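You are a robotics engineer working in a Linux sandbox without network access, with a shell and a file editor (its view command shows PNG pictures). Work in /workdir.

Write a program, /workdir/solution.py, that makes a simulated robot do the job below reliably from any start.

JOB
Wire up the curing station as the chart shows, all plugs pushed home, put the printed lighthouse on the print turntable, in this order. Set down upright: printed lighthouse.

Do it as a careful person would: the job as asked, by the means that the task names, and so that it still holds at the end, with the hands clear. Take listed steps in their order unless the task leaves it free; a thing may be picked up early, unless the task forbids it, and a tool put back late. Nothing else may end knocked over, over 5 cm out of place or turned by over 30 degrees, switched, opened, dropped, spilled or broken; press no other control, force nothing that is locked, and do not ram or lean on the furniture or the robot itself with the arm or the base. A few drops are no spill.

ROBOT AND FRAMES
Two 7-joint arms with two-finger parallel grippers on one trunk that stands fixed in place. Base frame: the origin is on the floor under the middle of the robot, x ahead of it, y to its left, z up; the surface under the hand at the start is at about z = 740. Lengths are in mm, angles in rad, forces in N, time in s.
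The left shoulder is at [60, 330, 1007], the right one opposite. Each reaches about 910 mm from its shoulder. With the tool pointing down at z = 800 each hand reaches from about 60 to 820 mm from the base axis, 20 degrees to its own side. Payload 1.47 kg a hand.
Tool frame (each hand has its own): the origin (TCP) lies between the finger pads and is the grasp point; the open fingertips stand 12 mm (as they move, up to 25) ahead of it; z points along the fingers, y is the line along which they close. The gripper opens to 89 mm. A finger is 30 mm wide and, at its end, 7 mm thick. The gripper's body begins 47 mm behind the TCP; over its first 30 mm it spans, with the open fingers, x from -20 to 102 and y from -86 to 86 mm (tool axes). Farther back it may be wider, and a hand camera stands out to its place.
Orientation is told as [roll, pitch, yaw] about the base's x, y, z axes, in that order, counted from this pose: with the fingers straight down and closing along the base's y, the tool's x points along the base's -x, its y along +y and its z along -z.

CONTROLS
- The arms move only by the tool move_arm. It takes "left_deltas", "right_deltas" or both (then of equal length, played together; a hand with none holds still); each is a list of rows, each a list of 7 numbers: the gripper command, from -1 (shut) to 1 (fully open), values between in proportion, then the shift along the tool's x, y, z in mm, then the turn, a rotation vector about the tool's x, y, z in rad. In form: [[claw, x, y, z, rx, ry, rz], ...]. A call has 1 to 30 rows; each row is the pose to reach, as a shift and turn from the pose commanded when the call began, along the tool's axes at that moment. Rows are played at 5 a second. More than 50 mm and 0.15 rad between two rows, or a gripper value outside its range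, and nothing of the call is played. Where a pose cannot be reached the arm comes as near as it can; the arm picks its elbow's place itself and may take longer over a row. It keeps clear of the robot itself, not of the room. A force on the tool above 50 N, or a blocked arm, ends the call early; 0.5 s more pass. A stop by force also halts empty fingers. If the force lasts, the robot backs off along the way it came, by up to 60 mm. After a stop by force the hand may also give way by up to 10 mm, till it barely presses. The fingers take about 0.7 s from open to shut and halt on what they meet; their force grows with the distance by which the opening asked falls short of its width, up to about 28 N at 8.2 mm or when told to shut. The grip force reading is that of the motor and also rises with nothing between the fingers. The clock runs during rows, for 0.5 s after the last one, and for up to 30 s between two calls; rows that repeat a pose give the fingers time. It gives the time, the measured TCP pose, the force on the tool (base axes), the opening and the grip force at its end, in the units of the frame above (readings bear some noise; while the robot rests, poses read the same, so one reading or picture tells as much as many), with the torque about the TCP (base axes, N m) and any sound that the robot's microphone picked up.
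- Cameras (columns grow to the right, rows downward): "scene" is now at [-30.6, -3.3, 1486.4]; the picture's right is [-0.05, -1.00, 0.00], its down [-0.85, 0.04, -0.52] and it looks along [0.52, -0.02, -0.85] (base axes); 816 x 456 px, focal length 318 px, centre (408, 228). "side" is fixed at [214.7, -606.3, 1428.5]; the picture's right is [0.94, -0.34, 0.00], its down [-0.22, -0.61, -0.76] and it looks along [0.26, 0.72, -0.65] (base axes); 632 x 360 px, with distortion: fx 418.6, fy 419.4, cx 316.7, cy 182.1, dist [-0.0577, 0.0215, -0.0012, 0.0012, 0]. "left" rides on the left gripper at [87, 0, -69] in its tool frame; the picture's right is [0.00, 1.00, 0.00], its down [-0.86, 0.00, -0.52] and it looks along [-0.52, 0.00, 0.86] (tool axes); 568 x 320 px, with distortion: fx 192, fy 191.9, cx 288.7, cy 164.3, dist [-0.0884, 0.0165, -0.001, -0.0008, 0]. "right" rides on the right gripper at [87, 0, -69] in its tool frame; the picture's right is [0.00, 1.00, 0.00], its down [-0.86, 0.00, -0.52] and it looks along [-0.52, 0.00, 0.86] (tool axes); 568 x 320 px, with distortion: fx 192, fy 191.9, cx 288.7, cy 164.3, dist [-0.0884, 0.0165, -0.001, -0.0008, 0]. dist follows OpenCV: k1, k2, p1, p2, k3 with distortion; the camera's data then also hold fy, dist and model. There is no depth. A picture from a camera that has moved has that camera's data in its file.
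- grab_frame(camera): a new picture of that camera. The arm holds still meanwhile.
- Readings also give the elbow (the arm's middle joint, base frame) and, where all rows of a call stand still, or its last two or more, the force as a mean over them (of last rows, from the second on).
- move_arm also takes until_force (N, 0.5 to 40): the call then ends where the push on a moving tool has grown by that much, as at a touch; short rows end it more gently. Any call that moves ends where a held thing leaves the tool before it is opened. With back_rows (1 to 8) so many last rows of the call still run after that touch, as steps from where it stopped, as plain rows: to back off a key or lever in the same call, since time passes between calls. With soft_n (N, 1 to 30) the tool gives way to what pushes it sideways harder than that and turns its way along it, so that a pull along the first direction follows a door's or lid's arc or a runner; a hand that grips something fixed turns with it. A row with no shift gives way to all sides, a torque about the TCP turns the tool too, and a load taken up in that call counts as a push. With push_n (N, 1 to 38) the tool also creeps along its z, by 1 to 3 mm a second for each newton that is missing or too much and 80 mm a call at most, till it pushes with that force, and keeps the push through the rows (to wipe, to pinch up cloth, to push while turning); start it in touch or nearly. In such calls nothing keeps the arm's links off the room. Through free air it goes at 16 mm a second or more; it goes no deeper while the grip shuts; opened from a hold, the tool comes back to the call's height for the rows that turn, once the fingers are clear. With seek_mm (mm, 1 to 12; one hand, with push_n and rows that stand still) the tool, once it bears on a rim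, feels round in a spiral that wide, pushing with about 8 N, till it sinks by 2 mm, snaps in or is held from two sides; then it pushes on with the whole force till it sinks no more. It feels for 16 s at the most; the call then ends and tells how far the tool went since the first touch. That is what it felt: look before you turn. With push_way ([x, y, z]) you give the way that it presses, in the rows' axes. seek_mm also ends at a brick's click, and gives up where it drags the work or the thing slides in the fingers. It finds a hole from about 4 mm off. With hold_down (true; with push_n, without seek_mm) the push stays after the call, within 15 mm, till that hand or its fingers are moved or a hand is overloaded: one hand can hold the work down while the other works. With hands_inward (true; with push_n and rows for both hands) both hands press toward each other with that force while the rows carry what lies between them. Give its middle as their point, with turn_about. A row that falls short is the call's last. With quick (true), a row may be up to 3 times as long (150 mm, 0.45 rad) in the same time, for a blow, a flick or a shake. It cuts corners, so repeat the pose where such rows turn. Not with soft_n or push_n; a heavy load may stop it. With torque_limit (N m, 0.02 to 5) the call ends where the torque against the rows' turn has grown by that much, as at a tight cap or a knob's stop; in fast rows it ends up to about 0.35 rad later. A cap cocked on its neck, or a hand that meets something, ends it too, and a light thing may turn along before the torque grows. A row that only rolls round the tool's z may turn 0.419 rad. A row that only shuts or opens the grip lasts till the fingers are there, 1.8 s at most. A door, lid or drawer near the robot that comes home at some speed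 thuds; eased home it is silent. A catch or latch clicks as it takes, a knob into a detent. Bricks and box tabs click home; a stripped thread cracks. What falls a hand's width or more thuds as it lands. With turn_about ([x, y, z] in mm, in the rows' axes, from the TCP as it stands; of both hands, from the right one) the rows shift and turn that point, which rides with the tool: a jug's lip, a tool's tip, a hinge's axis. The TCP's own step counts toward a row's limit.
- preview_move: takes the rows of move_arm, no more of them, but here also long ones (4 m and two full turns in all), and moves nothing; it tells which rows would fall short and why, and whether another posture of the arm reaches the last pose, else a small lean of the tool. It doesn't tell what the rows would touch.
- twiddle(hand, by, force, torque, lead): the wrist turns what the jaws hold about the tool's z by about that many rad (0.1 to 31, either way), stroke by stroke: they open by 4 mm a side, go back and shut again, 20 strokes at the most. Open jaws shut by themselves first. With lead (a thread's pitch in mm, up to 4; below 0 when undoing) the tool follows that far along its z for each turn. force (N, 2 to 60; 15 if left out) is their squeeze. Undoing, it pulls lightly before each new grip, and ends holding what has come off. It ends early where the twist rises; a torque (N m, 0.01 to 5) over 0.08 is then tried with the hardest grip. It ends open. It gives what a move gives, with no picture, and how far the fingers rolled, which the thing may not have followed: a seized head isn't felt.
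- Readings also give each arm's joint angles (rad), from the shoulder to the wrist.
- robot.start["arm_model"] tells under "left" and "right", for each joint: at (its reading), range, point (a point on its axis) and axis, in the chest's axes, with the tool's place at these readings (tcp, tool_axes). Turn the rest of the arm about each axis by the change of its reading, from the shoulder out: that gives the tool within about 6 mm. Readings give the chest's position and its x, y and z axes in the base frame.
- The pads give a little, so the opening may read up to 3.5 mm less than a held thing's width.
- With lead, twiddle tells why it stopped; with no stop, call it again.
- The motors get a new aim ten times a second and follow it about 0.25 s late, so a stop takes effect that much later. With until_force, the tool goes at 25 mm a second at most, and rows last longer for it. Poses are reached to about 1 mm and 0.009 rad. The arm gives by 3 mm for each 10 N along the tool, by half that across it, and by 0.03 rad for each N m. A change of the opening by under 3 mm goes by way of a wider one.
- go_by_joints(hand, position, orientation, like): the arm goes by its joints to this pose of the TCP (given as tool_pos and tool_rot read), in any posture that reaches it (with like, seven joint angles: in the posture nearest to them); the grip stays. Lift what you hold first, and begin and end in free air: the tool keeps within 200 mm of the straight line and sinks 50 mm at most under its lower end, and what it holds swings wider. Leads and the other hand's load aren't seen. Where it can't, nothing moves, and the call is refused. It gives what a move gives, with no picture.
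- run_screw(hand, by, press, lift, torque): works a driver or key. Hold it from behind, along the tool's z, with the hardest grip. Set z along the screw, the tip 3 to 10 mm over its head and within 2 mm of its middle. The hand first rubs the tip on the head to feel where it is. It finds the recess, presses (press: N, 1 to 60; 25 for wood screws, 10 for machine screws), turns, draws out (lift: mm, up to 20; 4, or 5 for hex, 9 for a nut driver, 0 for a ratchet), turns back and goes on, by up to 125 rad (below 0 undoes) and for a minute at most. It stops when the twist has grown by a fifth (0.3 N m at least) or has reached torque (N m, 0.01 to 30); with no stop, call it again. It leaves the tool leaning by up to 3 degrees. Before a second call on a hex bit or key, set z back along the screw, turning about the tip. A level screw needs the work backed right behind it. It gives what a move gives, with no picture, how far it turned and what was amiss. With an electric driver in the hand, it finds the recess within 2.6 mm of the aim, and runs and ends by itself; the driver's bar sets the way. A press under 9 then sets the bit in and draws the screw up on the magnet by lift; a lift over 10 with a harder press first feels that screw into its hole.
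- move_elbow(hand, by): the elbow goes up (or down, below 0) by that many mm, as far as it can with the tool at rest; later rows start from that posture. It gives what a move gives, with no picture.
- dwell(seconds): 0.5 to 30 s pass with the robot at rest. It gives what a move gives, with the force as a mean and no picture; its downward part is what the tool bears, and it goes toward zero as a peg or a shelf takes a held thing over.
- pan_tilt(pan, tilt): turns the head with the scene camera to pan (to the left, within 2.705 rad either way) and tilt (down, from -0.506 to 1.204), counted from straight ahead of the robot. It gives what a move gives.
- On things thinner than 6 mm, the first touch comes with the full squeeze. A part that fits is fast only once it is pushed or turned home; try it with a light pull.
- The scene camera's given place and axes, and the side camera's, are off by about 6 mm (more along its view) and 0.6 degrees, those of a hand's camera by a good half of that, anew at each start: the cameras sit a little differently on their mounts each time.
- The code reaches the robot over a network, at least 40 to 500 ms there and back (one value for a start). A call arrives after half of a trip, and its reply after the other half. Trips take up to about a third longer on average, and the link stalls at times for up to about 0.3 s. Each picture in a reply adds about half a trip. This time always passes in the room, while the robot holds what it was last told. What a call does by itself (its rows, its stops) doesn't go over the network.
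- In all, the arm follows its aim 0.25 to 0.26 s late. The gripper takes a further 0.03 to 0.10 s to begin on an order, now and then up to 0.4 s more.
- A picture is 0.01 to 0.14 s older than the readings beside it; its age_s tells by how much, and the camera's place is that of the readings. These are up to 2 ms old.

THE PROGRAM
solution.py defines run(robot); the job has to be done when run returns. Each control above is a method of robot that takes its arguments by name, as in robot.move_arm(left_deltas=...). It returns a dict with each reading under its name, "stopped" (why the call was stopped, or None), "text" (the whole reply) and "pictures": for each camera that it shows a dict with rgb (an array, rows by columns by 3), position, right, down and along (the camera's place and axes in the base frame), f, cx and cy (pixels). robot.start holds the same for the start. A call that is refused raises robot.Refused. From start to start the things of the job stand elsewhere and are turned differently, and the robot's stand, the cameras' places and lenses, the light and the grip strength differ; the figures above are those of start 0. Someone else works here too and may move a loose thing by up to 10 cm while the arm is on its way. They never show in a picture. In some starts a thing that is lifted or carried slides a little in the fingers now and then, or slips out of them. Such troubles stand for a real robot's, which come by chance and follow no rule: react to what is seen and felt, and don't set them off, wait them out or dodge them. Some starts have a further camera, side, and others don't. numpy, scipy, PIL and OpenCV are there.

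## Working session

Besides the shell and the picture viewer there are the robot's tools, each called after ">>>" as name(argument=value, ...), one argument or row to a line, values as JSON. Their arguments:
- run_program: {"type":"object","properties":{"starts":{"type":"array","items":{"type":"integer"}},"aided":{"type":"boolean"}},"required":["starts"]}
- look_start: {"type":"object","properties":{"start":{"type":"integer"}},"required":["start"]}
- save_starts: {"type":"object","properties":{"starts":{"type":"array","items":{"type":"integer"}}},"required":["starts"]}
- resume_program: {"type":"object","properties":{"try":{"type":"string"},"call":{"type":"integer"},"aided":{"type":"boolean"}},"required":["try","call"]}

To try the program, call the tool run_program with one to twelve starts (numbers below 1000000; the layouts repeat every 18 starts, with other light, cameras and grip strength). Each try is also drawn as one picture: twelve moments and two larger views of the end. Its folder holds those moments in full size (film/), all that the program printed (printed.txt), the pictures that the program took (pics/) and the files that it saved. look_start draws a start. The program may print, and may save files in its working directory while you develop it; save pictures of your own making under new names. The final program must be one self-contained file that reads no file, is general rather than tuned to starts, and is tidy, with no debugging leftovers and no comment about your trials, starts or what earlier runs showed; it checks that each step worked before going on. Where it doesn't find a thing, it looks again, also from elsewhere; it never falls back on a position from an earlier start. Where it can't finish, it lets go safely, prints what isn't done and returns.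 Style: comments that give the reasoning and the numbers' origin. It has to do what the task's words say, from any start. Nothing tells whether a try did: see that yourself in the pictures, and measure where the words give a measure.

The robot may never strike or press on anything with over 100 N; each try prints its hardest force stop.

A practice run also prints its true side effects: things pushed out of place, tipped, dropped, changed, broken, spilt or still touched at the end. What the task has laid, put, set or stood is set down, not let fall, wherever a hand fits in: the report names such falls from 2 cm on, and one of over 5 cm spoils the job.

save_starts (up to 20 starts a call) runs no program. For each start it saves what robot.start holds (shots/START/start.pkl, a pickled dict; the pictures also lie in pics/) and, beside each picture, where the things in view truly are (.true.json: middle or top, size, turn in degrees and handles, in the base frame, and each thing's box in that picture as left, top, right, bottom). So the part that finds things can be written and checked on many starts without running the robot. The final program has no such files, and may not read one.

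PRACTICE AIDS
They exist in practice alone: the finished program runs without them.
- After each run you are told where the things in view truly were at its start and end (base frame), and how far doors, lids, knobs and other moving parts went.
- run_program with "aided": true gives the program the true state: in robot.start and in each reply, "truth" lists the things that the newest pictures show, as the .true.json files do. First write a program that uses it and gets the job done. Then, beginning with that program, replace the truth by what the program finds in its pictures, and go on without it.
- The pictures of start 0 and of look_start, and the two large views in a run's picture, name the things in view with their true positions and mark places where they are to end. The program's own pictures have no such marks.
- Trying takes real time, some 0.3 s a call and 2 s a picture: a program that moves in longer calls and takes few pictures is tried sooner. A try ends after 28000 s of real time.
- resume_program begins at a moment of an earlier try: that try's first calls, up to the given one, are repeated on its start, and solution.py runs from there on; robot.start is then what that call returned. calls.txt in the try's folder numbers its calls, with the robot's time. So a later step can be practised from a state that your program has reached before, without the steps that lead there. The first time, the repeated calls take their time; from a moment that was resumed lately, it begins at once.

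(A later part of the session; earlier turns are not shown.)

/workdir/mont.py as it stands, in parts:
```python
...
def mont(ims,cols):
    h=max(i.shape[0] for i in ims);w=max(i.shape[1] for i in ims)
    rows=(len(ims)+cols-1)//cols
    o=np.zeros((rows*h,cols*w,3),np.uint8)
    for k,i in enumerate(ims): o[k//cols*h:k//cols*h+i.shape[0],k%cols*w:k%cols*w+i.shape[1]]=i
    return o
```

```bash
cd /workdir && cat src/h_plan.py src/d_shapes.py
```

```text
# ---------------------------------------------------------------- planning the order of moves
# A plug that is merely carried hooks its lead into any that lies on top of it, so such a lead is
# lifted right off the bench, which draws its other plug out.  Finished leads hang over the places
# where the others lie, so some plugs are first laid farther back.  Costs are counted in moves.
Plug = namedtuple('Plug', 'place yaw seated')       # the place is complex, as seen from above
# End 0 belongs in the left socket.  A lifted lead's other plug is let down at the landing, else that is None.
Move = namedtuple('Move', 'colour end goal landing')
Tangle = namedtuple('Tangle', 'lays covers')        # covers[a, b]: how often lead a passes under lead b

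# The cable as an elastic rod, fitted to measured courses.  At rest it has two straight legs and turns
# by half a circle over its middle 9 links; two joints at each end lie within the plug.
REST_TURN = np.pi * np.clip((np.arange(LINKS) - 13) / 9, 0, 1)
JOINTS = np.diff(np.eye(LINKS), axis=0)
STIFFNESS = (JOINTS.T @ np.diag([50.0] * 2 + [1.0] * (LINKS - 5) + [50.0] * 2) @ JOINTS
             + np.diag([1e3] + [0] * (LINKS - 1)))      # the first link is held
FRICTION = 5e-4             # on a loose plug's three points, as against a joint's stiffness
LINKS_BEFORE = np.tri(LINKS + 1, LINKS, -1)
GIRTH = np.array([PLUG_HALF_WIDTH] * 3 + [CABLE_RADIUS] * (LINKS - 5) + [PLUG_HALF_WIDTH] * 3)


def ramp(value, low, high):
    """0 at low and 1 at high, in proportion between them."""
    return min(max((value - low) / (high - low), 0.0), 1.0)


def crowding(course, place, part=slice(None)):
    """What a lead near a plug adds to the cost of taking it: the fingers need 20 mm, and courses are foretold to 20."""
    return 6.0 * ramp((np.abs(course - place) - GIRTH)[part].min(), 52.0, 8.0) ** 2


def strain(end, place, other):
    """The cost of two plugs of one lead lying crossed, or so far apart that one drags the other."""
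    return (3.0 * ramp((1 - 2 * end) * (place - other).imag, 55.0, -60.0)
            + 10.0 * ramp(abs(place - other), 260.0, 400.0) ** 1.5)


def inward(hand, yaw):
    """The cost of a turn of the wrist: it turns little inward, and the long way round twists the lead."""
    return 3.0 * ramp(-SIDE[hand] * yaw, 0.6, 1.6)


def splayed(end, place, other):
    """A plug on the bench as its cable wants it: square to the line to the other plug, and turned outward."""
    way = 1 - 2 * end
    return Plug(place, np.angle(-1j * way * (place - other)) + way * 0.6 * ramp(abs(place - other), 65.0, 250.0), False)


class Lay:
    """One lead, as seen or as foretold."""

    def __init__(self, plugs, course):
        self.plugs, self.course = plugs, course
        self.loose = [end for end in (0, 1) if not plugs[end].seated]
        # A plug is also hard to take beside its own cable, or askew just before the boxes.
        self.awkward = [crowding(course, plug.place, part)
                        + 3.0 * ramp(plug.place.real + 30.0 * abs(plug.yaw), -45.0, -15.0)
                        for plug, part in zip(plugs, (slice(9, None), slice(-9)))]


@functools.lru_cache(20000)
def foretold(end, goal, other):
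    """How a lead lies once one plug is at its goal: it bends as little as the hold on the other plug allows."""
    way, nose = 1 - 2 * end, goal.place + PLUG_HALF_LENGTH * np.exp(1j * goal.yaw)
    anchors = other.place + PLUG_HALF_LENGTH * np.exp(1j * other.yaw) * np.arange(-1, 2)
    rest = headings = goal.yaw + np.pi + way * REST_TURN
    for _ in range(7):
        links = LEAD_LENGTH / LINKS * np.exp(1j * headings)
        slip, levers = nose + LINKS_BEFORE[-3:] @ links - anchors, LINKS_BEFORE[-3:] * 1j * links
        pulls = levers.conj().T * (1.0 if other.seated else FRICTION) / np.hypot(np.abs(slip), 14.0)
        step = np.linalg.solve(STIFFNESS + (pulls @ levers).real, STIFFNESS @ (rest - headings) - (pulls @ slip).real)
        headings = headings + step * min(1.0, 0.7 / (np.abs(step).max() + 1e-9))
    course = nose + LINKS_BEFORE @ (LEAD_LENGTH / LINKS * np.exp(1j * headings))
    return Lay((goal, other if other.seated else Plug(course[-2], wrap(headings[-1]), False))[::way], course[::way])


@functools.lru_cache(200000)
def meeting(lay, other):
    """How often two leads cross, and how the other crowds each plug of the first."""
    return len(crossings(lay.course, other.course)), *(crowding(other.course, plug.place) for plug in lay.plugs)


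class Planner:
    """Finds moves that hook no leads together and leave no plug buried, by looking a few moves ahead."""
    DEPTH, WIDTH = 3, 8
    LIFT = 0.8              # a lifted lead lands less exactly than a carried plug
    SNAG = 0.8              # for each lead that it may take along on its way out
    HOOK = 5.0              # for each lead that a carried plug's cable passes under
    SPOTS = [complex(x, y) for x in (-75, -120, -165, -205, -235) for y in range(-300, 301, 30)]

    def __init__(self, survey, shoulders, shifts):
        self.shoulders, self.shifts = shoulders, shifts
        lays, self.goals = {}, {}
        for colour, course in survey.courses.items():
            sockets = survey.sockets[colour]
            lays[colour] = Lay(tuple(Plug(flat(plug.place), plug.yaw, y in survey.filled)
                                     for plug, y in zip(survey.plugs[colour], sockets)), flat(course))
            self.goals[colour] = foretold(0, *(Plug(flat(seat(y).place), 0.0, True) for y in sockets))
        self.start = Tangle(lays, {pair: len(links) for pair, links in survey.below.items()})
        self.handling = functools.lru_cache(None)(self.handling)

    # ------------------------------------------------------------ what a tangle will cost
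    def handling(self, plug, goal):
        """The cost of a move for the better arm; each reaches about 725 mm from its shoulder."""
        return 1.0 + min(3.0 * ramp(max(abs(plug.place - at), abs(goal.place - at)), 700.0, 800.0)
                         + max(inward(hand, plug.yaw), inward(hand, goal.yaw)) for hand, at in self.shoulders.items())

    def finishing(self, tangle, colour, done):
        """What it will cost to plug in one lead after those that are done."""
        lay, goal = tangle.lays[colour], self.goals[colour]
        others = [(name, self.goals[name] if name in done else other)
                  for name, other in tangle.lays.items() if name != colour]
        covers = sum(meeting(lay, other)[0] if name in done else tangle.covers[colour, name] for name, other in others)
        costs = [self.handling(lay.plugs[end], goal.plugs[end]) + lay.awkward[end]
                 + sum(meeting(lay, other)[1 + end] for _, other in others) for end in lay.loose]
        carried = sum(costs) + self.HOOK * covers
        if len(costs) == 1:
            return carried
        carried += min(strain(end, goal.plugs[end].place, lay.plugs[1 - end].place) for end in lay.loose)
        return min(carried, min(costs) + 1.5 + self.LIFT + self.SNAG * covers)

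    def outlook(self, tangle):
        """The cost of the rest, if the leads are plugged in one after the other in the best order."""
        unfinished = frozenset(colour for colour, lay in tangle.lays.items() if lay.loose)

        @functools.lru_cache(None)
        def rest(done):
            return min((self.finishing(tangle, colour, done) + rest(done | {colour})
                        for colour in unfinished - done), default=0.0)

        return rest(frozenset())

    # ------------------------------------------------------------ the moves
    def moves(self, lay, colour, end):
        socket, other = self.goals[colour].plugs[end], lay.plugs[1 - end].place
        yield Move(colour, end, socket, None)
        for spot in self.SPOTS:
            if strain(end, spot, other) < 0.8 and abs(spot - lay.plugs[end].place) > 30.0:
                yield Move(colour, end, splayed(end, spot, other), None)
            if len(lay.loose) == 2 and spot.real < -100.0:      # a dangling plug is kept well off the boxes
                if strain(end, socket.place, spot) < 0.8:
                    yield Move(colour, end, socket, splayed(1 - end, spot, socket.place))
                beside = spot + 100j * (1 - 2 * end)
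                yield Move(colour, end, splayed(end, beside, spot), splayed(1 - end, spot, beside))

    def after(self, tangle, move):
        """The cost of a move, but for that of the grasp, and the tangle that it leaves."""
        colour, end, goal, landing = move
        old, covers = tangle.lays[colour], dict(tangle.covers)
        partner = landing or old.plugs[1 - end]
        new = foretold(end, goal, partner)
        cost = self.handling(old.plugs[end], goal) + strain(end, goal.place, partner.place) + self.LIFT * bool(landing)
        # Things stand beside the leads' part of the bench, and what hangs over its edge cannot be seen.
        cost += 3.0 * ramp(np.abs(new.course.imag).max(), 310.0, 360.0) + ramp(new.course.real.min(), -310.0, -550.0)
        # Let down far behind the other plug, a cable may topple the wrong way and form a loop.
        cost += 2.0 * ramp((partner.place - goal.place).real, 70.0, 220.0)
        # A lead that has been shifted about before has evidently gained less from it than was foretold.
        cost += 0.0 if goal.seated else 0.1 + 0.4 * self.shifts[colour]
        for name, other in tangle.lays.items():
            if name != colour:
                cost += 0.4 * sum(meeting(new, other)[1 + loose] for loose in new.loose)
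                cost += (self.SNAG if landing else self.HOOK) * covers[colour, name]
                covers[name, colour] = meeting(new, other)[0]
                covers[colour, name] *= not landing
        return cost, Tangle({**tangle.lays, colour: new}, covers)

    @staticmethod
    def grasp_cost(tangle, move):
        lay = tangle.lays[move.colour]
        return lay.awkward[move.end] + sum(meeting(lay, other)[1 + move.end]
                                           for other in tangle.lays.values() if other is not lay)

    def spot_instead(self, move):
        """Where on the bench to lay a plug that has not gone into its socket."""
        _, tangle = self.after(self.start, move)
        outcomes = {other.goal: self.after(tangle, other) for other in self.moves(tangle.lays[move.colour], *move[:2])}
        costs = {goal: cost + self.outlook(after) + abs(goal.place - move.goal.place) / 200
                 for goal, (cost, after) in outcomes.items() if not goal.seated}
        return min(costs, key=costs.get, default=Plug(move.goal.place - 90.0, 0.0, False))

    def plan(self, first_cost):
        """The best series of moves; first_cost tells what the grasp for a first move costs."""
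        beam = [(0.0, 0.0, (), self.start)]
        for _ in range(self.DEPTH):
            best = {}
            for total, spent, moves, tangle in beam:
                options = [move for colour, lay in tangle.lays.items()
                           for end in lay.loose for move in self.moves(lay, colour, end)]
                if not options:
                    best[moves] = (total, spent, moves, tangle)
                for move in options:
                    cost, after = self.after(tangle, move)
                    cost += spent + (self.grasp_cost(tangle, move) if moves else first_cost(move))
                    rest = self.outlook(after)
                    cost += 0.05 * rest         # the worst is not to be put off
                    # Plans that differ only in their spots or their order would crowd out all others.
                    kind = tuple(sorted((*step[:2], step.goal.seated) for step in moves + (move,)))
                    if cost + rest < best.get(kind, (np.inf,))[0]:
                        best[kind] = (cost + rest, cost, moves + (move,), after)
            beam = sorted(best.values(), key=lambda plan: plan[0])[:self.WIDTH]
        dbg_plan(beam)  #dbg
        return beam[0][2] if beam else ()


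# ---------------------------------------------------------------- shapes fitted to pictures
def rounded_box(half, radius):
    """Points whose hull is a box with rounded edges."""
    ways = [way for way in itertools.product((0, 1), repeat=3) if any(way)]
    corner = np.array([np.array(half) - radius + radius * np.array(way) / norm(way) for way in ways])
    return np.concatenate([corner * signs for signs in itertools.product((-1, 1), repeat=3)])


def turned_part(*profile):
    """Points whose hull is a solid of revolution about x, from pairs of x and radius."""
    angles = np.linspace(0, 2 * np.pi, 14, endpoint=False)
    return np.array([[x, radius * np.cos(a), radius * np.sin(a)] for x, radius in profile for a in angles])


class Shape:
    """Convex parts in a thing's own frame.  A tail is drawn, but its surroundings are not judged."""

    def __init__(self, parts, tail=()):
        self.parts, self.drawn = list(parts), list(parts) + list(tail)


# A plug's frame: origin in the middle of its body, x towards the pin.  Behind the body come the
# tapered strain relief and the cable.  The grey pin does not show against the bench.
PLUG_HALF_LENGTH, PLUG_HALF_WIDTH, PIN_TIP = 13.0, 7.0, 24.0
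PLUG = Shape([rounded_box((PLUG_HALF_LENGTH, PLUG_HALF_WIDTH, PLUG_HALF_WIDTH), 2.0),
              turned_part((-13.0, 4.0), (-24.0, 2.5))], [turned_part((-24.0, 1.8), (-40.0, 1.8))])


# The lighthouse's frame: origin under its base, x up its axis.  Base, tower, gallery and roof.
TOWER_RADIUS = 16.0
TOWER = Shape([turned_part((0.0, TOWER_RADIUS), (6.0, TOWER_RADIUS)), turned_part((6.0, 12.0), (36.0, 9.5)),
               turned_part((35.0, 10.0), (39.0, 13.0), (43.0, 13.0)), turned_part((50.0, 9.0), (60.0, 0.5))])
UPRIGHT = euler(0.0, -np.pi / 2, 0.0)


def depth_inside(view, parts, frame, pixels):
    """How many px each pixel lies inside the outline of the parts (below 0: outside)."""
    depths = []
    for part in parts:
        corners = view.project(frame.outer(part))
        corners = corners[cv2.convexHull(corners.astype(np.float32), returnPoints=False).ravel()]
        edges = np.roll(corners, -1, 0) - corners
        normals = edges[:, ::-1] * (-1, 1) / np.maximum(np.linalg.norm(edges, axis=1), 1e-9)[:, None]
        depths.append((pixels @ normals.T - (corners * normals).sum(1)).min(1))
    return np.max(depths, 0)


class Patch:
    """The pixels of a view on and around a thing, without those where it may be hidden."""

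    def __init__(self, view, colour, shape, frame, margin):
        self.view, self.shape = view, shape
        self.scale = view.scale_at(frame.place)
        reach = margin * self.scale + 1.0
        corners = view.project(frame.outer(np.concatenate(shape.parts)))
        size = np.array(view.rgb.shape[1::-1])
        low = np.clip(corners.min(0) - reach, 0, size).astype(int)
        high = np.clip(corners.max(0) + reach + 1, 0, size).astype(int)
        pixels = np.mgrid[low[0]:high[0], low[1]:high[1]].reshape(2, -1).T
        pixels = pixels[view.hidden(colour)[pixels[:, 1], pixels[:, 0]] == 0]
        self.pixels = pixels[depth_inside(view, shape.parts, frame, pixels) > -reach]
        rows, columns = self.pixels[:, 1], self.pixels[:, 0]
        amount = view.colour(colour)[rows, columns]
        purity = amount / np.maximum(view.balanced[rows, columns].max(1), 0.15)
        lit, pure = np.percentile([amount, purity], 92, axis=1) if len(amount) else (1.0, 1.0)
        # Side faces have about 0.6 of the lit faces' colour; in deep shade only its purity is left.
        self.seen = np.maximum(amount / (0.65 * np.clip(lit, 0.5, 1.1)),
                               (purity / max(pure, 0.8) - 0.5) / 0.35).clip(0, 1)
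        self.area = cv2.contourArea(cv2.convexHull(corners.astype(np.float32)))

    def drawn(self, frame):
        depth = depth_inside(self.view, self.shape.drawn, frame, self.pixels)
        return 0.5 + 0.5 * np.tanh((depth + 0.2) / 1.1)     # the lens blurs edges by about 1 px


def likeness(views, colour, shape, frame):
    """Near 1 where the shape is filled with the colour and has none around it in the worst view."""
    scores = []
    for view in views:
        patch = Patch(view, colour, shape, frame, 4.0)
        drawn = patch.drawn(frame)
        if drawn.sum() > 0.3 * patch.area > 0:
            inside, outside = np.maximum(drawn - 0.5, 0), np.maximum(0.2 - drawn, 0)
            scores.append(inside @ patch.seen / (inside.sum() + 1e-9)
                          - 0.7 * outside @ patch.seen / (outside.sum() + 1e-9))
    return float(min(scores, default=0.0))


def fit_shape(views, colour, shape, start, spread, margins=(6.0, 3.5)):
    """The frame near start whose outline fits the views best.

    spread tells how far it may shift (mm) and turn (rad) along its own axes; 0 holds it.
    """
    free = np.diag(np.array(spread, float))[np.array(spread) > 0]
    found = np.zeros(len(free))
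    for margin in margins:
        patches = [Patch(view, colour, shape, start.nudged(found @ free), margin) for view in views]

        def misses(x):
            trial = start.nudged(x @ free)
            return np.concatenate([patch.drawn(trial) - patch.seen for patch in patches] + [0.7 * x])

        # An offset keeps the solver's steps and its first trust region from shrinking near zero.
        found = least_squares(lambda x: misses(x - 1.0), found + 1.0, diff_step=0.01, xtol=2e-3, ftol=1e-3,
                              max_nfev=20).x - 1.0
    return start.nudged(found @ free)
```

```bash
cd /workdir && cat devtail.py build.py mont.py; ls runs/032_start365/pics | grep png | tr '\n' ' '; cat runs/032_start365/pics/$(ls runs/032_start365/pics | grep json | tail -1)
```

```text
# ================= development only
import pickle as _pickle, time as _time, traceback as _tb
Frame.__repr__ = lambda f: '(%.1f %.1f %.1f y%.0f r%.0f)' % (*f.place, np.degrees(f.yaw), np.degrees(f.rise))
Wiring.ROUNDS = 24
STATE = {'truth': None, 'lines': []}
def dbg(*a):
    line = ' '.join(str(x) for x in a)
    STATE['lines'].append(line)
    if STATE.get('live'):
        with open('dbg.txt', 'a') as f: f.write(line + '\n')
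def dbg_move(arms, ways, options):
    r = arms.reading
    h = list(ways)[0]
    dbg('     #%d t%.0f' % (STATE.get('calls', 0), r['clock']), h[0], 'to', ways[h][-1], '->', arms.grip(h), 'F', r[h + '_wrist_force'], 'gap', r[h + '_finger_gap'],
        {k: v for k, v in options.items() if k != 'push_way'} or '', (r['stopped'] or '')[:75].replace('the force on the tool changed by as much as was ask', 'TOUCH'),
        {k: v for k, v in r.items() if not k.startswith(('left_', 'right_', 'chest', 'head', 'text', 'truth', 'pictures', 'clock', 'stopped', 'left joints', 'right joints', 'stops'))} or '')
def true_frame(t):
    s = STATE['station']
    if 'plug' in t['name']:
        return s.relate(Frame(t['centre'], euler(0, np.radians(t['tilt'] - 90), np.radians(t['yaw'] + 90))))
    return s.relate(Frame(t['centre'], euler(0, np.radians(t['tilt'] - 90), np.radians(t['yaw']))))
def dbg_truth(arms, what='plug', hand=None):
    if not STATE['truth']: return
    STATE.setdefault('station', arms.station['right'])
    out = []
    for t in STATE['truth']:
        if what in t['name'] and 'lead' not in t['name'] and ('plug' in t['name'] or what == 'lighthouse'):
            f = true_frame(t)
            if hand:
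                f = arms.grip(hand).relate(f)
                if norm(f.place) > 50: continue
            out.append(t['name'][0] + repr(f))
    dbg('      TRUE', *out)
def _short(m): return m.colour[0] + 'LR'[m.end] + ('' if m.goal.seated else '(%d,%d)' % (m.goal.place.real, m.goal.place.imag)) + ('^(%d,%d)' % (m.landing.place.real, m.landing.place.imag) if m.landing else '')
def dbg_plan(beam):
    for total, spent, moves, _ in beam[:1]: dbg('   plan %.1f' % total, *map(_short, moves))
def dbg_survey(arms, survey):
    dbg('SURVEY filled', sorted(survey.filled), 'under', {a[0] + b[0]: [int(s) for s in m] for (a, b), m in survey.below.items() if m.size}); dbg_truth(arms)
    STATE.setdefault('surveys', []).append(dict(call=STATE.get('calls'), courses=survey.courses, below={k: (m,) for k, m in survey.below.items()},
        plugs={c: [(p.place, p.axes) for p in ps] for c, ps in survey.plugs.items()}, filled=survey.filled, sockets=survey.sockets,
        station={h: (f.place, f.axes) for h, f in arms.station.items()}, mount=arms.mount))
    _pickle.dump(STATE['surveys'], open('surveys.pkl', 'wb'))
def dbg_step(step, planner, survey):
    m = step.move; cost, after = planner.after(planner.start, m)
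    dbg('STEP', step.hand, _short(m), step.plug, 'cost %.1f+%.1f' % (cost, step.cost), 'covered', survey.covered_at(m.colour).round(), 'BACKWARDS' * step.backwards)
    STATE['surveys'][-1].update(move=_short(m), colour=m.colour, foretold=after.lays[m.colour].course, full=tuple(m[:2]) + (tuple(m.goal), m.landing and tuple(m.landing)))
    _pickle.dump(STATE['surveys'], open('surveys.pkl', 'wb'))
class _Proxy:
    def __init__(s, robot):
        s._r = robot; s.start = robot.start; s.Refused = robot.Refused; s.log = [('start', {}, robot.start)]
    def save(s):
        slim = [(n, kw, {k: ({c: {a: b for a, b in q.items() if a != 'rgb'} for c, q in v.items()} if k == 'pictures' else v) for k, v in r.items()}) for n, kw, r in s.log]
        _pickle.dump(slim, open('calls.pkl', 'wb'))
    def __getattr__(s, name):
        def call(**kw):
            STATE['calls'] = STATE.get('calls', 0) + 1
            r = getattr(s._r, name)(**kw)
            if name == 'grab_frame':
                old = STATE['truth'] if s.log[-1][0] == 'grab_frame' and STATE['truth'] else []
                STATE['truth'] = r.get('truth') and r['truth'] + [t for t in old if all(t['name'] != u['name'] or t.get('centre') != u.get('centre') for u in r['truth'])]
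                dbg('     #%d PIC' % STATE['calls'], kw['camera'])
            s.log.append((name, kw, r))
            if name == 'grab_frame' or STATE['calls'] % 10 == 0 or 'cannot go on' in str(r.get('stopped')): s.save()
            return r
        return call
_run, _print = run, print
def print(*a):
    dbg('>>', *a); _print(*a)
def run(robot):
    STATE['live'] = True
    p = _Proxy(robot); t0 = _time.process_time(); w0 = _time.time()
    try:
        _run(p)
    except Exception:
        dbg(_tb.format_exc()); _print(_tb.format_exc()[-900:])
    finally:
        _print('cpu %.0f s, wall %s +%.0f' % (_time.process_time() - t0, _time.strftime('%M:%S', _time.gmtime(w0)), _time.time() - w0))
        p.save()
import glob,sys,re
src=''.join(open(f).read() for f in sorted(glob.glob('/workdir/src/*.py')))
if len(sys.argv)>2: src+=open(sys.argv[2]).read()
if sys.argv[1]=='dev': src+=open('/workdir/devtail.py').read()
else: src=''.join(l for l in src.splitlines(True) if not l.rstrip().endswith('#dbg'))
compile(src,'solution.py','exec')
open('/workdir/solution.py','w').write(src); print(len(src.splitlines()),'lines')
import cv2,numpy as np,sys
def mont(ims,cols):
    h=max(i.shape[0] for i in ims);w=max(i.shape[1] for i in ims)
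    rows=(len(ims)+cols-1)//cols
    o=np.zeros((rows*h,cols*w,3),np.uint8)
    for k,i in enumerate(ims): o[k//cols*h:k//cols*h+i.shape[0],k%cols*w:k%cols*w+i.shape[1]]=i
    return o
000_left.png 000_right.png 000_scene.png 000_side.png 003_scene.png 005_left.png 008_left.png 010_left.png 012_left.png 016_right.png 019_right.png 021_right.png 023_right.png 028_left.png 029_right.png 032_left.png 039_left.png 041_left.png 050_left.png 060_left.png 061_right.png 065_right.png 069_right.png 085_left.png 086_right.png 090_right.png 093_right.png 1000_right.png 1017_right.png 1020_right.png 1024_right.png 1033_left.png 1034_right.png 1050_left.png 1053_left.png 1057_left.png 1065_left.png 1066_right.png 1083_left.png 1086_left.png 1090_left.png 115_left.png 116_right.png 120_left.png 124_left.png 126_left.png 128_left.png 136_left.png 137_right.png 141_left.png 144_left.png 157_left.png 158_right.png 162_right.png 165_right.png 171_right.png 188_left.png 189_right.png 192_right.png 195_right.png 201_right.png 218_left.png 219_right.png 223_right.png 226_right.png 230_right.png 239_right.png 252_left.png 253_right.png 256_left.png 260_left.png 266_left.png 273_left.png 289_left.png 290_right.png 293_right.png 296_right.png 302_right.png 314_left.png 315_right.png 320_right.png 324_right.png 329_right.png 350_left.png 351_right.png 354_left.png 357_left.png 361_left.png 376_left.png 377_right.png 380_left.png 383_left.png 387_left.png 396_left.png 397_right.png 400_left.png 403_left.png 407_left.png 420_left.png 421_right.png 424_left.png 427_left.png 432_left.png 450_left.png 451_right.png 454_left.png 457_left.png 461_left.png 469_left.png 470_right.png 475_right.png 478_right.png 491_left.png 492_right.png 499_left.png 502_left.png 506_left.png 514_left.png 515_right.png 527_right.png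 530_right.png 534_right.png 543_left.png 544_right.png 555_left.png 558_left.png 562_left.png 570_left.png 571_right.png 586_left.png 589_left.png 593_left.png 602_left.png 603_right.png 619_right.png 622_right.png 626_right.png 634_left.png 635_right.png 651_left.png 654_left.png 658_left.png 666_left.png 667_right.png 684_right.png 687_right.png 692_right.png 700_left.png 701_right.png 717_left.png 720_left.png 724_left.png 732_left.png 733_right.png 750_left.png 753_left.png 757_left.png 766_left.png 767_right.png 784_left.png 787_left.png 791_left.png 799_left.png 800_right.png 817_left.png 820_left.png 824_left.png 832_left.png 833_right.png 851_left.png 854_left.png 858_left.png 866_left.png 867_right.png 884_left.png 887_left.png 891_left.png 899_left.png 900_right.png 917_right.png 920_right.png 924_right.png 933_left.png 934_right.png 951_right.png 954_right.png 958_right.png 966_left.png 967_right.png 984_right.png 987_right.png 991_right.png 999_left.png {"position": [259.1, 164.6, 1019.6], "right": [-0.0007, 1.0, -0.0063], "down": [0.8559, 0.0039, 0.5171], "along": [0.5171, -0.0051, -0.8559], "f": 192.0, "cx": 288.7, "cy": 164.3, "fy": 191.9, "dist": [-0.0884, 0.0165, -0.001, -0.0008, 0], "model": "radial", "age_s": 0.04}
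```

```bash
cd /workdir && cat src/j_tower.py src/b_view.py
```

```text
# ---------------------------------------------------------------- the lighthouse
# One haul: the hand, its grip where the lighthouse is, and its grip with the lighthouse at the goal.
Haul = namedtuple('Haul', 'hand grip end goal')


class Lighthouse:
    GALLERY = 41.0          # up its axis: the widest part over the base, 26 mm across
    OPENING, RELEASE = 40.0, 48.0       # the second leaves it room to right itself
    ASIDE = 360.0           # no lead gets farther left than this
    LANE = -245.0           # x of the bare strip behind the plugged-in leads, whose loops end at -215
    # TCP x and y of the views of the bench, its left part first, and of the turntable.
    VANTAGES = ((-175, 280), (-175, 40), (-175, -220), (-60, -100), (-230, 380), (-100, 300), (-230, -40), (-100, -300))

    def __init__(self, arms):
        self.arms = arms
        self.vantages = list(self.VANTAGES)
        self.failed = []        # hauls
        self.hanging = False    # whether cables hang from plugs in their sockets

    def in_the_way(self, views):
        """Whether it is where a lead or a hand could sweep it over."""
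        tower = find_tower(views)
        return tower is not None and tower.place[1] < self.ASIDE

    def may_snag(self, tower):
        """Whether it lies, or stands between hanging cables: a lead may then be caught with it."""
        return self.hanging and (not stands(tower) or -90.0 < tower.place[0] < 0.0)

    def find(self):
        """Looks along the bench; returns the lighthouse's frame and the view that shows it."""
        for x, y in self.vantages:
            hand = 'left' if y > 0 else 'right'
            self.arms.make_ready(hand)
            self.arms.move_alone(hand, grip_frame([x, y, 185.0]))
            view = self.arms.look(hand)
            tower = find_tower([view])
            dbg_truth(self.arms, 'lighthouse')  #dbg
            if tower is not None:
                return tower, view
        raise Trouble('the lighthouse is not in sight')

    @staticmethod
    def bare_spot(room, x, y):
        """The place near x, y with the most room around it."""
        points = grid(np.zeros(3), AHEAD, np.arange(-290.0, -120.0, 4.0), LEFT, y + np.arange(-100.0, 100.0, 4.0))
        worth = np.interp(room(points), [0.0, 38.0, 60.0], [0.0, 57.0, 68.0])      # the open fingers need 38 mm
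        score = worth - np.linalg.norm((points - [x, y, 0.0]) * [0.25, 0.8, 0], axis=2)
        return points[np.unravel_index(score.argmax(), score.shape)]

    def bearing(self, hand, place, lean):
        """The yaw for a grip; a hand that leans away from its shoulder reaches farther."""
        return np.angle(flat(place) - self.arms.shoulders[hand]) if lean > 0.2 else 0.0

    def takings(self, hand, tower):
        """Grips round the gallery, the easiest first, each with the lean at which it is set down."""
        gallery = tower.outer([self.GALLERY, 0.0, 0.0])
        if stands(tower):       # with the fingertips 13 mm up, it can slide by 30 mm and still be held
            return [(grip_frame(tower.place + (13.0 + tip_drop(lean)) * UP,
                                self.bearing(hand, gallery, lean) + SIDE[hand] * turn, lean), lean)
                    for turn in (0.0, 0.7, -0.5, 1.4) for lean in (LEAN, 0.3, 0.5)]
        # Lying, it is taken from the side of its roof and swung up to within 15 degrees.  From there it
        # rights itself, since it tips only beyond 35.  Where there is no room for that, it is first moved lying.
        found = []
        for turn, lean, after in ((0.0, -0.8, 0.6), (np.pi, 0.5, -0.9),
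                                  (0.0, LAMP_LEAN, LAMP_LEAN), (np.pi, LEAN, LEAN)):
            # The lowest part of the leaning fingertips goes under the gallery.
            offset = [FINGER_HALF_WIDTH * np.clip(lean / 0.7, -1, 1), 0, FINGER_LENGTH, 0, 0, 0]
            grip = grip_frame(gallery, tower.yaw + turn, lean).nudged(offset)
            found.append((at_height(grip, DEEP + tip_drop(lean)), after))
        return found

    def hauls(self, hand, tower, goal):
        for grip, lean in self.takings(hand, tower):
            if self.arms.stretch(hand, [tower.place, goal]).max() < 730.0 + 247.0 * np.sin(lean) or lean < 0:
                for turn in (0.0, 0.5) if lean > 0 else (1.3, 2.0):
                    end = grip_frame(np.zeros(3), self.bearing(hand, goal, lean) + SIDE[hand] * turn, lean)
                    after = end.carry(grip.relate(tower))
                    end = shifted(end, goal - after.place + TOWER_RADIUS * np.cos(after.rise) * UP)
                    yield Haul(hand, grip, end, goal)

    def legs(self, start, end):
        """From one grip to just over the other: the way over the bench, and any way from there up to the turntable.

        It keeps low and to the bare lane, so that a fall would be short and harmless.
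        """
        def leaving(grip):
            low = at_height(grip, max(grip.place[2] + 22.0, 60.0))
            if grip.place[0] < -110.0:      # nothing here is higher than a plug, and the hand has room to turn
                return [low]
            if not self.hanging:
                return [low, Frame([-130.0, *low.place[1:]], grip.axes)]
            high = at_height(grip, max(grip.place[2] + 30.0, 105.0))
            return [high, shifted(high, min(-60.0 - high.place[0], 0.0) * AHEAD),
                    Frame([-150.0, grip.place[1], 80.0], grip.axes)]

        if start.place[0] > 0.0:            # it has only to be set right on the plate
            return [raised(start, 10.0), raised(end, 10.0)], []
        way = leaving(start)
        if start.place[1] > self.ASIDE > end.place[1]:
            way.append(Frame([self.LANE, 300.0, way[-1].place[2]], start.axes))
        if end.place[0] < 0.0:
            return way + leaving(end)[::-1], []
        return way + [Frame([self.LANE, -120.0, way[-1].place[2]], end.axes)], leaving(end)[::-1]

    def plan(self, tower, room, goal, hands):
        """The best haul that is in reach: to the goal with one of these hands, or else to a stopover.

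        There it can be stood up, change hands, or be taken anew with more room around it.
        """
        tips = [[x, side * (self.OPENING / 2 + FINGER_THICKNESS), -FINGER_LENGTH]
                for x in np.linspace(-FINGER_HALF_WIDTH, FINGER_HALF_WIDTH, 3) for side in (-1, 1)]

        def drawbacks(haul):
            failures = sum(old.hand == haul.hand and norm(old.grip.axes - haul.grip.axes) < 0.5
                           and norm(old.grip.place - haul.grip.place) < 30.0 for old in self.failed)
            return (3.0 * failures + 2.5 * (not stands(haul.end.carry(haul.grip.relate(tower))))
                    + 2.0 * ramp(room(haul.grip.outer(tips)).min(), 12.0, 0.0)
                    + (haul.goal is not goal) * (0.9 + 2.0 * ramp(room(haul.goal), 35.0, 15.0)))

        # Both arms reach the bench's middle, but at first the leads lie there.
        stopovers = [self.bare_spot(room, x, y) for x, y in ((-160.0, 320.0), (self.LANE, 30.0))[self.hanging:]]
        hauls = [haul for hand in sorted(HANDS, key=lambda hand: self.arms.stretch(hand, tower.place))
                 for place in [goal] * (hand in hands) + stopovers for haul in self.hauls(hand, tower, place)]
        for haul in sorted(hauls, key=drawbacks):
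            hand, grip, end, _ = haul
            way = [raised(grip, 90.0), grip, *itertools.chain(*self.legs(grip, end)),
                   raised(end, -10.0), raised(end, 60.0)]
            dbg('   haul?', hand, grip, end, round(drawbacks(haul), 2))  #dbg
            if clears_station(grip) and clears_station(end) and self.arms.reaches(self.arms.alone(hand, way)):
                return haul
        raise Trouble('no arm can take the lighthouse where it is')

    def descend(self, hand, grip):
        touched = self.arms.move(hand, at_height(grip, self.arms.grip(hand).place[2]), grip, step=5.0, until_force=3.0)
        if touched and norm(self.arms.grip(hand).place - grip.place) > 4.5:
            raise Trouble('the hand met something beside the lighthouse')

    def pick(self, hand, tower, grip):
        """Closes the fingers round the gallery and returns the lighthouse's frame in the grip."""
        arms, held = self.arms, grip.relate(tower)
        arms.opening[hand] = self.OPENING
        arms.move_alone(hand, at_height(grip, max(TRAVEL_Z, grip.place[2] + 55.0)))
        self.descend(hand, raised(grip, 55.0))
        for _ in range(2):      # a picture from above, and one with the fingers round it
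            view = arms.look(hand)
            now = fit_tower(view, tower)
            dbg('   tower', now, round(likeness([view], 'purple', TOWER, now), 2)); dbg_truth(self.arms, 'lighthouse')  #dbg
            if likeness([view], 'purple', TOWER, now) < 0.6 or norm(now.place - tower.place) > 15.0:
                raise Trouble('the lighthouse is no longer where it was')
            tower = now
            self.descend(hand, grip_for(tower, held))
        arms.set_fingers(hand, 0.0)
        if not 17.0 < arms.gap(hand) < 31.0:
            raise Trouble('the fingers did not close on the lighthouse')
        return held

    def check_hold(self, hand, held):
        """A lighthouse that has slid or swung in the fingers shows its base out of place."""
        view, expected = self.arms.look(hand), self.arms.grip(hand).carry(held)
        now = fit_shape([view], 'purple', TOWER, expected, (10, 0, 0, 0, 0, 0), (14.0, 4.0))
        dbg('   tower in hand', expected.relate(now), round(likeness([view], 'purple', TOWER, now), 2)); dbg_truth(self.arms, 'lighthouse', hand)  #dbg
        if likeness([view], 'purple', TOWER, now) < 0.55 or norm(now.place - expected.place) > 7.0:
            raise Trouble('the lighthouse has shifted in the fingers')

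    def let_go(self, hand):
        """Lowers what is held until it touches, opens, and draws the hand up."""
        arms, here = self.arms, self.arms.grip(hand)
        try:
            if arms.opening[hand] == 0.0 and arms.gap(hand) > 10.0:
                arms.move(hand, at_height(here, FINGER_LENGTH), step=2.0, until_force=2.5)
        finally:
            arms.set_fingers(hand, self.RELEASE)
            arms.move(hand, raised(arms.grip(hand), 55.0), step=15.0)

    def convey(self, hand, held, end):
        """Takes the lighthouse that has just been gripped to over the end."""
        arms, refuge = self.arms, self.arms.grip(hand)
        low, up = self.legs(refuge, end)
        guard = {'until_force': Wiring.TENSION} if self.may_snag(refuge.carry(held)) else {}
        try:
            if arms.move(hand, *low, step=18.0, **guard):
                raise Trouble('the lighthouse is caught in a lead')
            if up:
                refuge = low[-1]
                self.check_hold(hand, held)
                arms.move(hand, *up, step=28.0)
        except Trouble:
            if arms.gap(hand) > 10.0:       # it is not let go over plugs or boxes, but where it came from
                arms.move(hand, at_height(refuge, max(arms.grip(hand).place[2], refuge.place[2])), step=18.0)
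            raise

    def carry(self, tower, haul):
        """Takes the lighthouse, sets it down by touch and makes sure that it stands at the goal."""
        arms, (hand, grip, end, goal) = self.arms, haul
        dbg('HAUL', hand, grip, end)  #dbg
        self.failed.append(haul)
        try:
            self.convey(hand, self.pick(hand, tower, grip), end)
        finally:
            self.let_go(hand)
            self.vantages.sort(key=lambda place: norm(arms.grip(hand).place[:2] + [40.0, 0.0] - place))
        view = arms.look(hand)
        now = fit_tower(view, Frame(goal, UPRIGHT))
        dbg('   tower set', now, round(likeness([view], 'purple', TOWER, now), 2)); dbg_truth(self.arms, 'lighthouse')  #dbg
        if likeness([view], 'purple', TOWER, now) < 0.7 or norm(now.place - goal) > 14.0:
            raise Trouble('the lighthouse does not stand where it was set down')
        self.failed.pop()

    def bring(self, onto_turntable):
        """Stands the lighthouse on the turntable, or else aside, where no lead can sweep it over.

        If it had fallen, it is only stood up and False is returned: a plug may have been pulled meanwhile.
        """
        fallen = False
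        for _ in range(10 if onto_turntable else 4):
            try:
                tower, view = self.find()
                there = norm(tower.place - TURNTABLE) < 14.0 if onto_turntable else tower.place[1] > self.ASIDE
                if there and stands(tower):
                    return True
                room, goal, hands = room_in(view), None, ()
                if onto_turntable and self.may_snag(tower):
                    fallen = True
                elif fallen:
                    return False
                elif onto_turntable:        # the turntable is on the right arm's side
                    self.arms.stretch_out('right')
                    goal, hands = TURNTABLE, ['right']
                elif stands(tower):
                    goal, hands = self.bare_spot(room, -200.0, self.ASIDE + 28.0), HANDS
                haul = self.plan(tower, room, goal, hands)
                self.carry(tower, haul)
                if haul.goal is goal:
                    return True
            except SETBACKS as trouble:
                print(f'Trying anew: {trouble}.')
        raise Trouble('the lighthouse could not be moved')


# ---------------------------------------------------------------- the whole
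def run(robot):
    arms, wiring = Arms(robot), None
    try:
        wiring, lighthouse = Wiring(arms, get_bearings(arms)), Lighthouse(arms)
        for _ in range(4):
            wiring.run(lighthouse)
            if lighthouse.bring(onto_turntable=True):
                break
        else:
            raise Trouble('the lighthouse keeps falling')
        print('Done: all plugs are home, and the lighthouse stands on the turntable.')
    except SETBACKS as trouble:
        undone = wiring.missing() if wiring else ['the wiring']
        print(f'Giving up: {trouble}. Not done: {", ".join(undone + ["the lighthouse"])}.')
    for hand in HANDS:
        with contextlib.suppress(Trouble):
            arms.move_alone(hand, arms.parked(hand))

# ---------------------------------------------------------------- pictures
class View:
    """One picture with its camera, told in the station's frame."""

    def __init__(self, picture, station=Frame(), mount=np.zeros(6)):
        self.rgb = picture['rgb']
        u, _, v = np.linalg.svd(np.array([picture['right'], picture['down'], picture['along']]).T)
        self.given = Frame(picture['position'], u @ v)
        self.focal = np.array([picture['f'], picture.get('fy', picture['f'])], float)
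        self.centre = np.array([picture['cx'], picture['cy']], float)
        self.dist = np.array(picture.get('dist', np.zeros(5)), float)
        self._maps = {}
        self.place_in(station, mount)

    def place_in(self, station, mount=np.zeros(6)):
        """The mount (shift, rotation vector) corrects the camera's given pose."""
        self.camera = station.relate(self.given.nudged(mount))

    def project(self, points):
        """Pixels of points; those behind or far beside the camera fall off the picture."""
        local = self.camera.inner(points)
        depth = np.maximum(local[..., 2], 1e-3)
        x, y = np.clip(local[..., 0] / depth, -3, 3), np.clip(local[..., 1] / depth, -3, 3)
        k1, k2, p1, p2, k3 = self.dist
        r2 = x * x + y * y
        gain = 1 + r2 * (k1 + r2 * (k2 + r2 * k3))
        bent = np.stack([x * gain + 2 * p1 * x * y + p2 * (r2 + 2 * x * x),
                         y * gain + 2 * p2 * x * y + p1 * (r2 + 2 * y * y)], -1)
        return bent * self.focal + self.centre

    def scale_at(self, point):
        """Pixels per mm."""
        return self.focal[0] / max(self.camera.inner(point)[2], 20.0)

    def at_pixels(self, image, pixels, outside=0.0, how=cv2.INTER_LINEAR):
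        flat = pixels.reshape(-1, pixels.shape[-2], 2).astype(np.float32)
        values = cv2.remap(image, flat, None, how, borderMode=cv2.BORDER_CONSTANT, borderValue=(outside,) * 3)
        return values.reshape(pixels.shape[:-1] + image.shape[2:])

    def at_points(self, image, points, outside=0.0, how=cv2.INTER_LINEAR):
        return self.at_pixels(image, self.project(points), outside, how)

    @property
    def balanced(self):
        """The picture scaled so that its grey parts (bench, boxes, wall) are about (1, 1, 1)."""
        if 'balanced' not in self._maps:
            rgb = self.rgb.astype(np.float32)
            pixels = rgb[::3, ::3].reshape(-1, 3)
            pixels = pixels[pixels.max(1) > 0.5 * np.percentile(pixels.max(1), 80)]
            white = np.median(pixels, 0)
            for spread in (0.2, 0.08):
                scaled = pixels / white
                white = np.median(pixels[np.ptp(scaled, axis=1) < spread * scaled.max(1)], 0)
            self._maps['balanced'] = rgb / white
        return self._maps['balanced']

    def colour(self, name):
        """How much of each pixel has this colour: about 1 on a lit plug, 0 on grey and black."""
        if name not in self._maps:
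            hue, full, gate = COLOURS[name]
            r, g, b = np.moveaxis(self.balanced, -1, 0)
            along = ((r - (g + b) / 2) + 0.866j * (g - b)) * np.exp(-1j * np.radians(hue))
            # Faint pixels have a noisy hue, so the gate has a little room of its own there.
            excess = np.abs(along.imag) - np.tan(np.radians(gate)) * along.real - 0.02
            share = np.maximum(along.real, 0) / full * np.clip(1 - excess / 0.04, 0, 1)
            self._maps[name] = share.astype(np.float32)
        return self._maps[name]

    def hidden(self, name):
        """1 where a thing of this colour would not show.

        That is behind the black fingers or another colour, and before a device's coloured ring.
        """
        if ('hidden', name) not in self._maps:
            others = np.max([self.colour(other) for other in COLOURS if other != name], 0)
            cover = (others > 0.3) | ((self.balanced.max(2) < 0.3) & (self.colour(name) < 0.1))
            cover = (ndimage.binary_dilation(cover, np.ones((3, 3))) & (self.colour(name) < 0.5)).astype(np.float32)
            for y in DEVICE_Y:
                self.paint(cover, ring_at(y) + turned_part((0.0, RING_RADIUS + 1.5)), 1.0)
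            self._maps['hidden', name] = cover
        return self._maps['hidden', name]

    def paint(self, image, points, value):
        """Fills the outline of the points' hull, and one more pixel around it."""
        if self.camera.inner(points)[:, 2].min() > 20.0:
            outline = cv2.convexHull(np.round(self.project(points)).astype(np.int32))
            cv2.fillConvexPoly(image, outline, value)
            cv2.polylines(image, [outline], True, value, 2)


def grid(origin, row_axis, rows, column_axis, columns):
    """Points origin + row * row_axis + column * column_axis, as an array of rows by columns."""
    return (np.asarray(origin, float) + np.asarray(rows)[:, None, None] * np.asarray(row_axis)
            + np.asarray(columns)[None, :, None] * np.asarray(column_axis))


def peak_of(scores):
    """Row, column (to a fraction of a cell) and height of the highest score."""
    row, column = np.unravel_index(np.argmax(scores), scores.shape)
    place = [float(row), float(column)]
    for axis, (index, line) in enumerate(((row, scores[:, column]), (column, scores[row]))):
        if 0 < index < len(line) - 1:
            before, here, after = line[index - 1:index + 2]
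            place[axis] += 0.5 * (before - after) / min(before - 2 * here + after, -1e-9)
    return place[0], place[1], float(scores[row, column])
```

```bash
cd /workdir && python3 -c "
import cv2,mont
d='runs/032_start365/pics/'
ims=[]
for n in ['470_right','478_right','502_left','506_left','530_right','534_right','562_left','626_right','1057_left','1090_left']:
    i=cv2.imread(d+n+'.png'); cv2.putText(i,n,(5,15),0,0.5,(0,0,255),1); ims.append(i)
cv2.imwrite('v/m365.png',mont.mont(ims,2))
"
```

```text
(no output)
```

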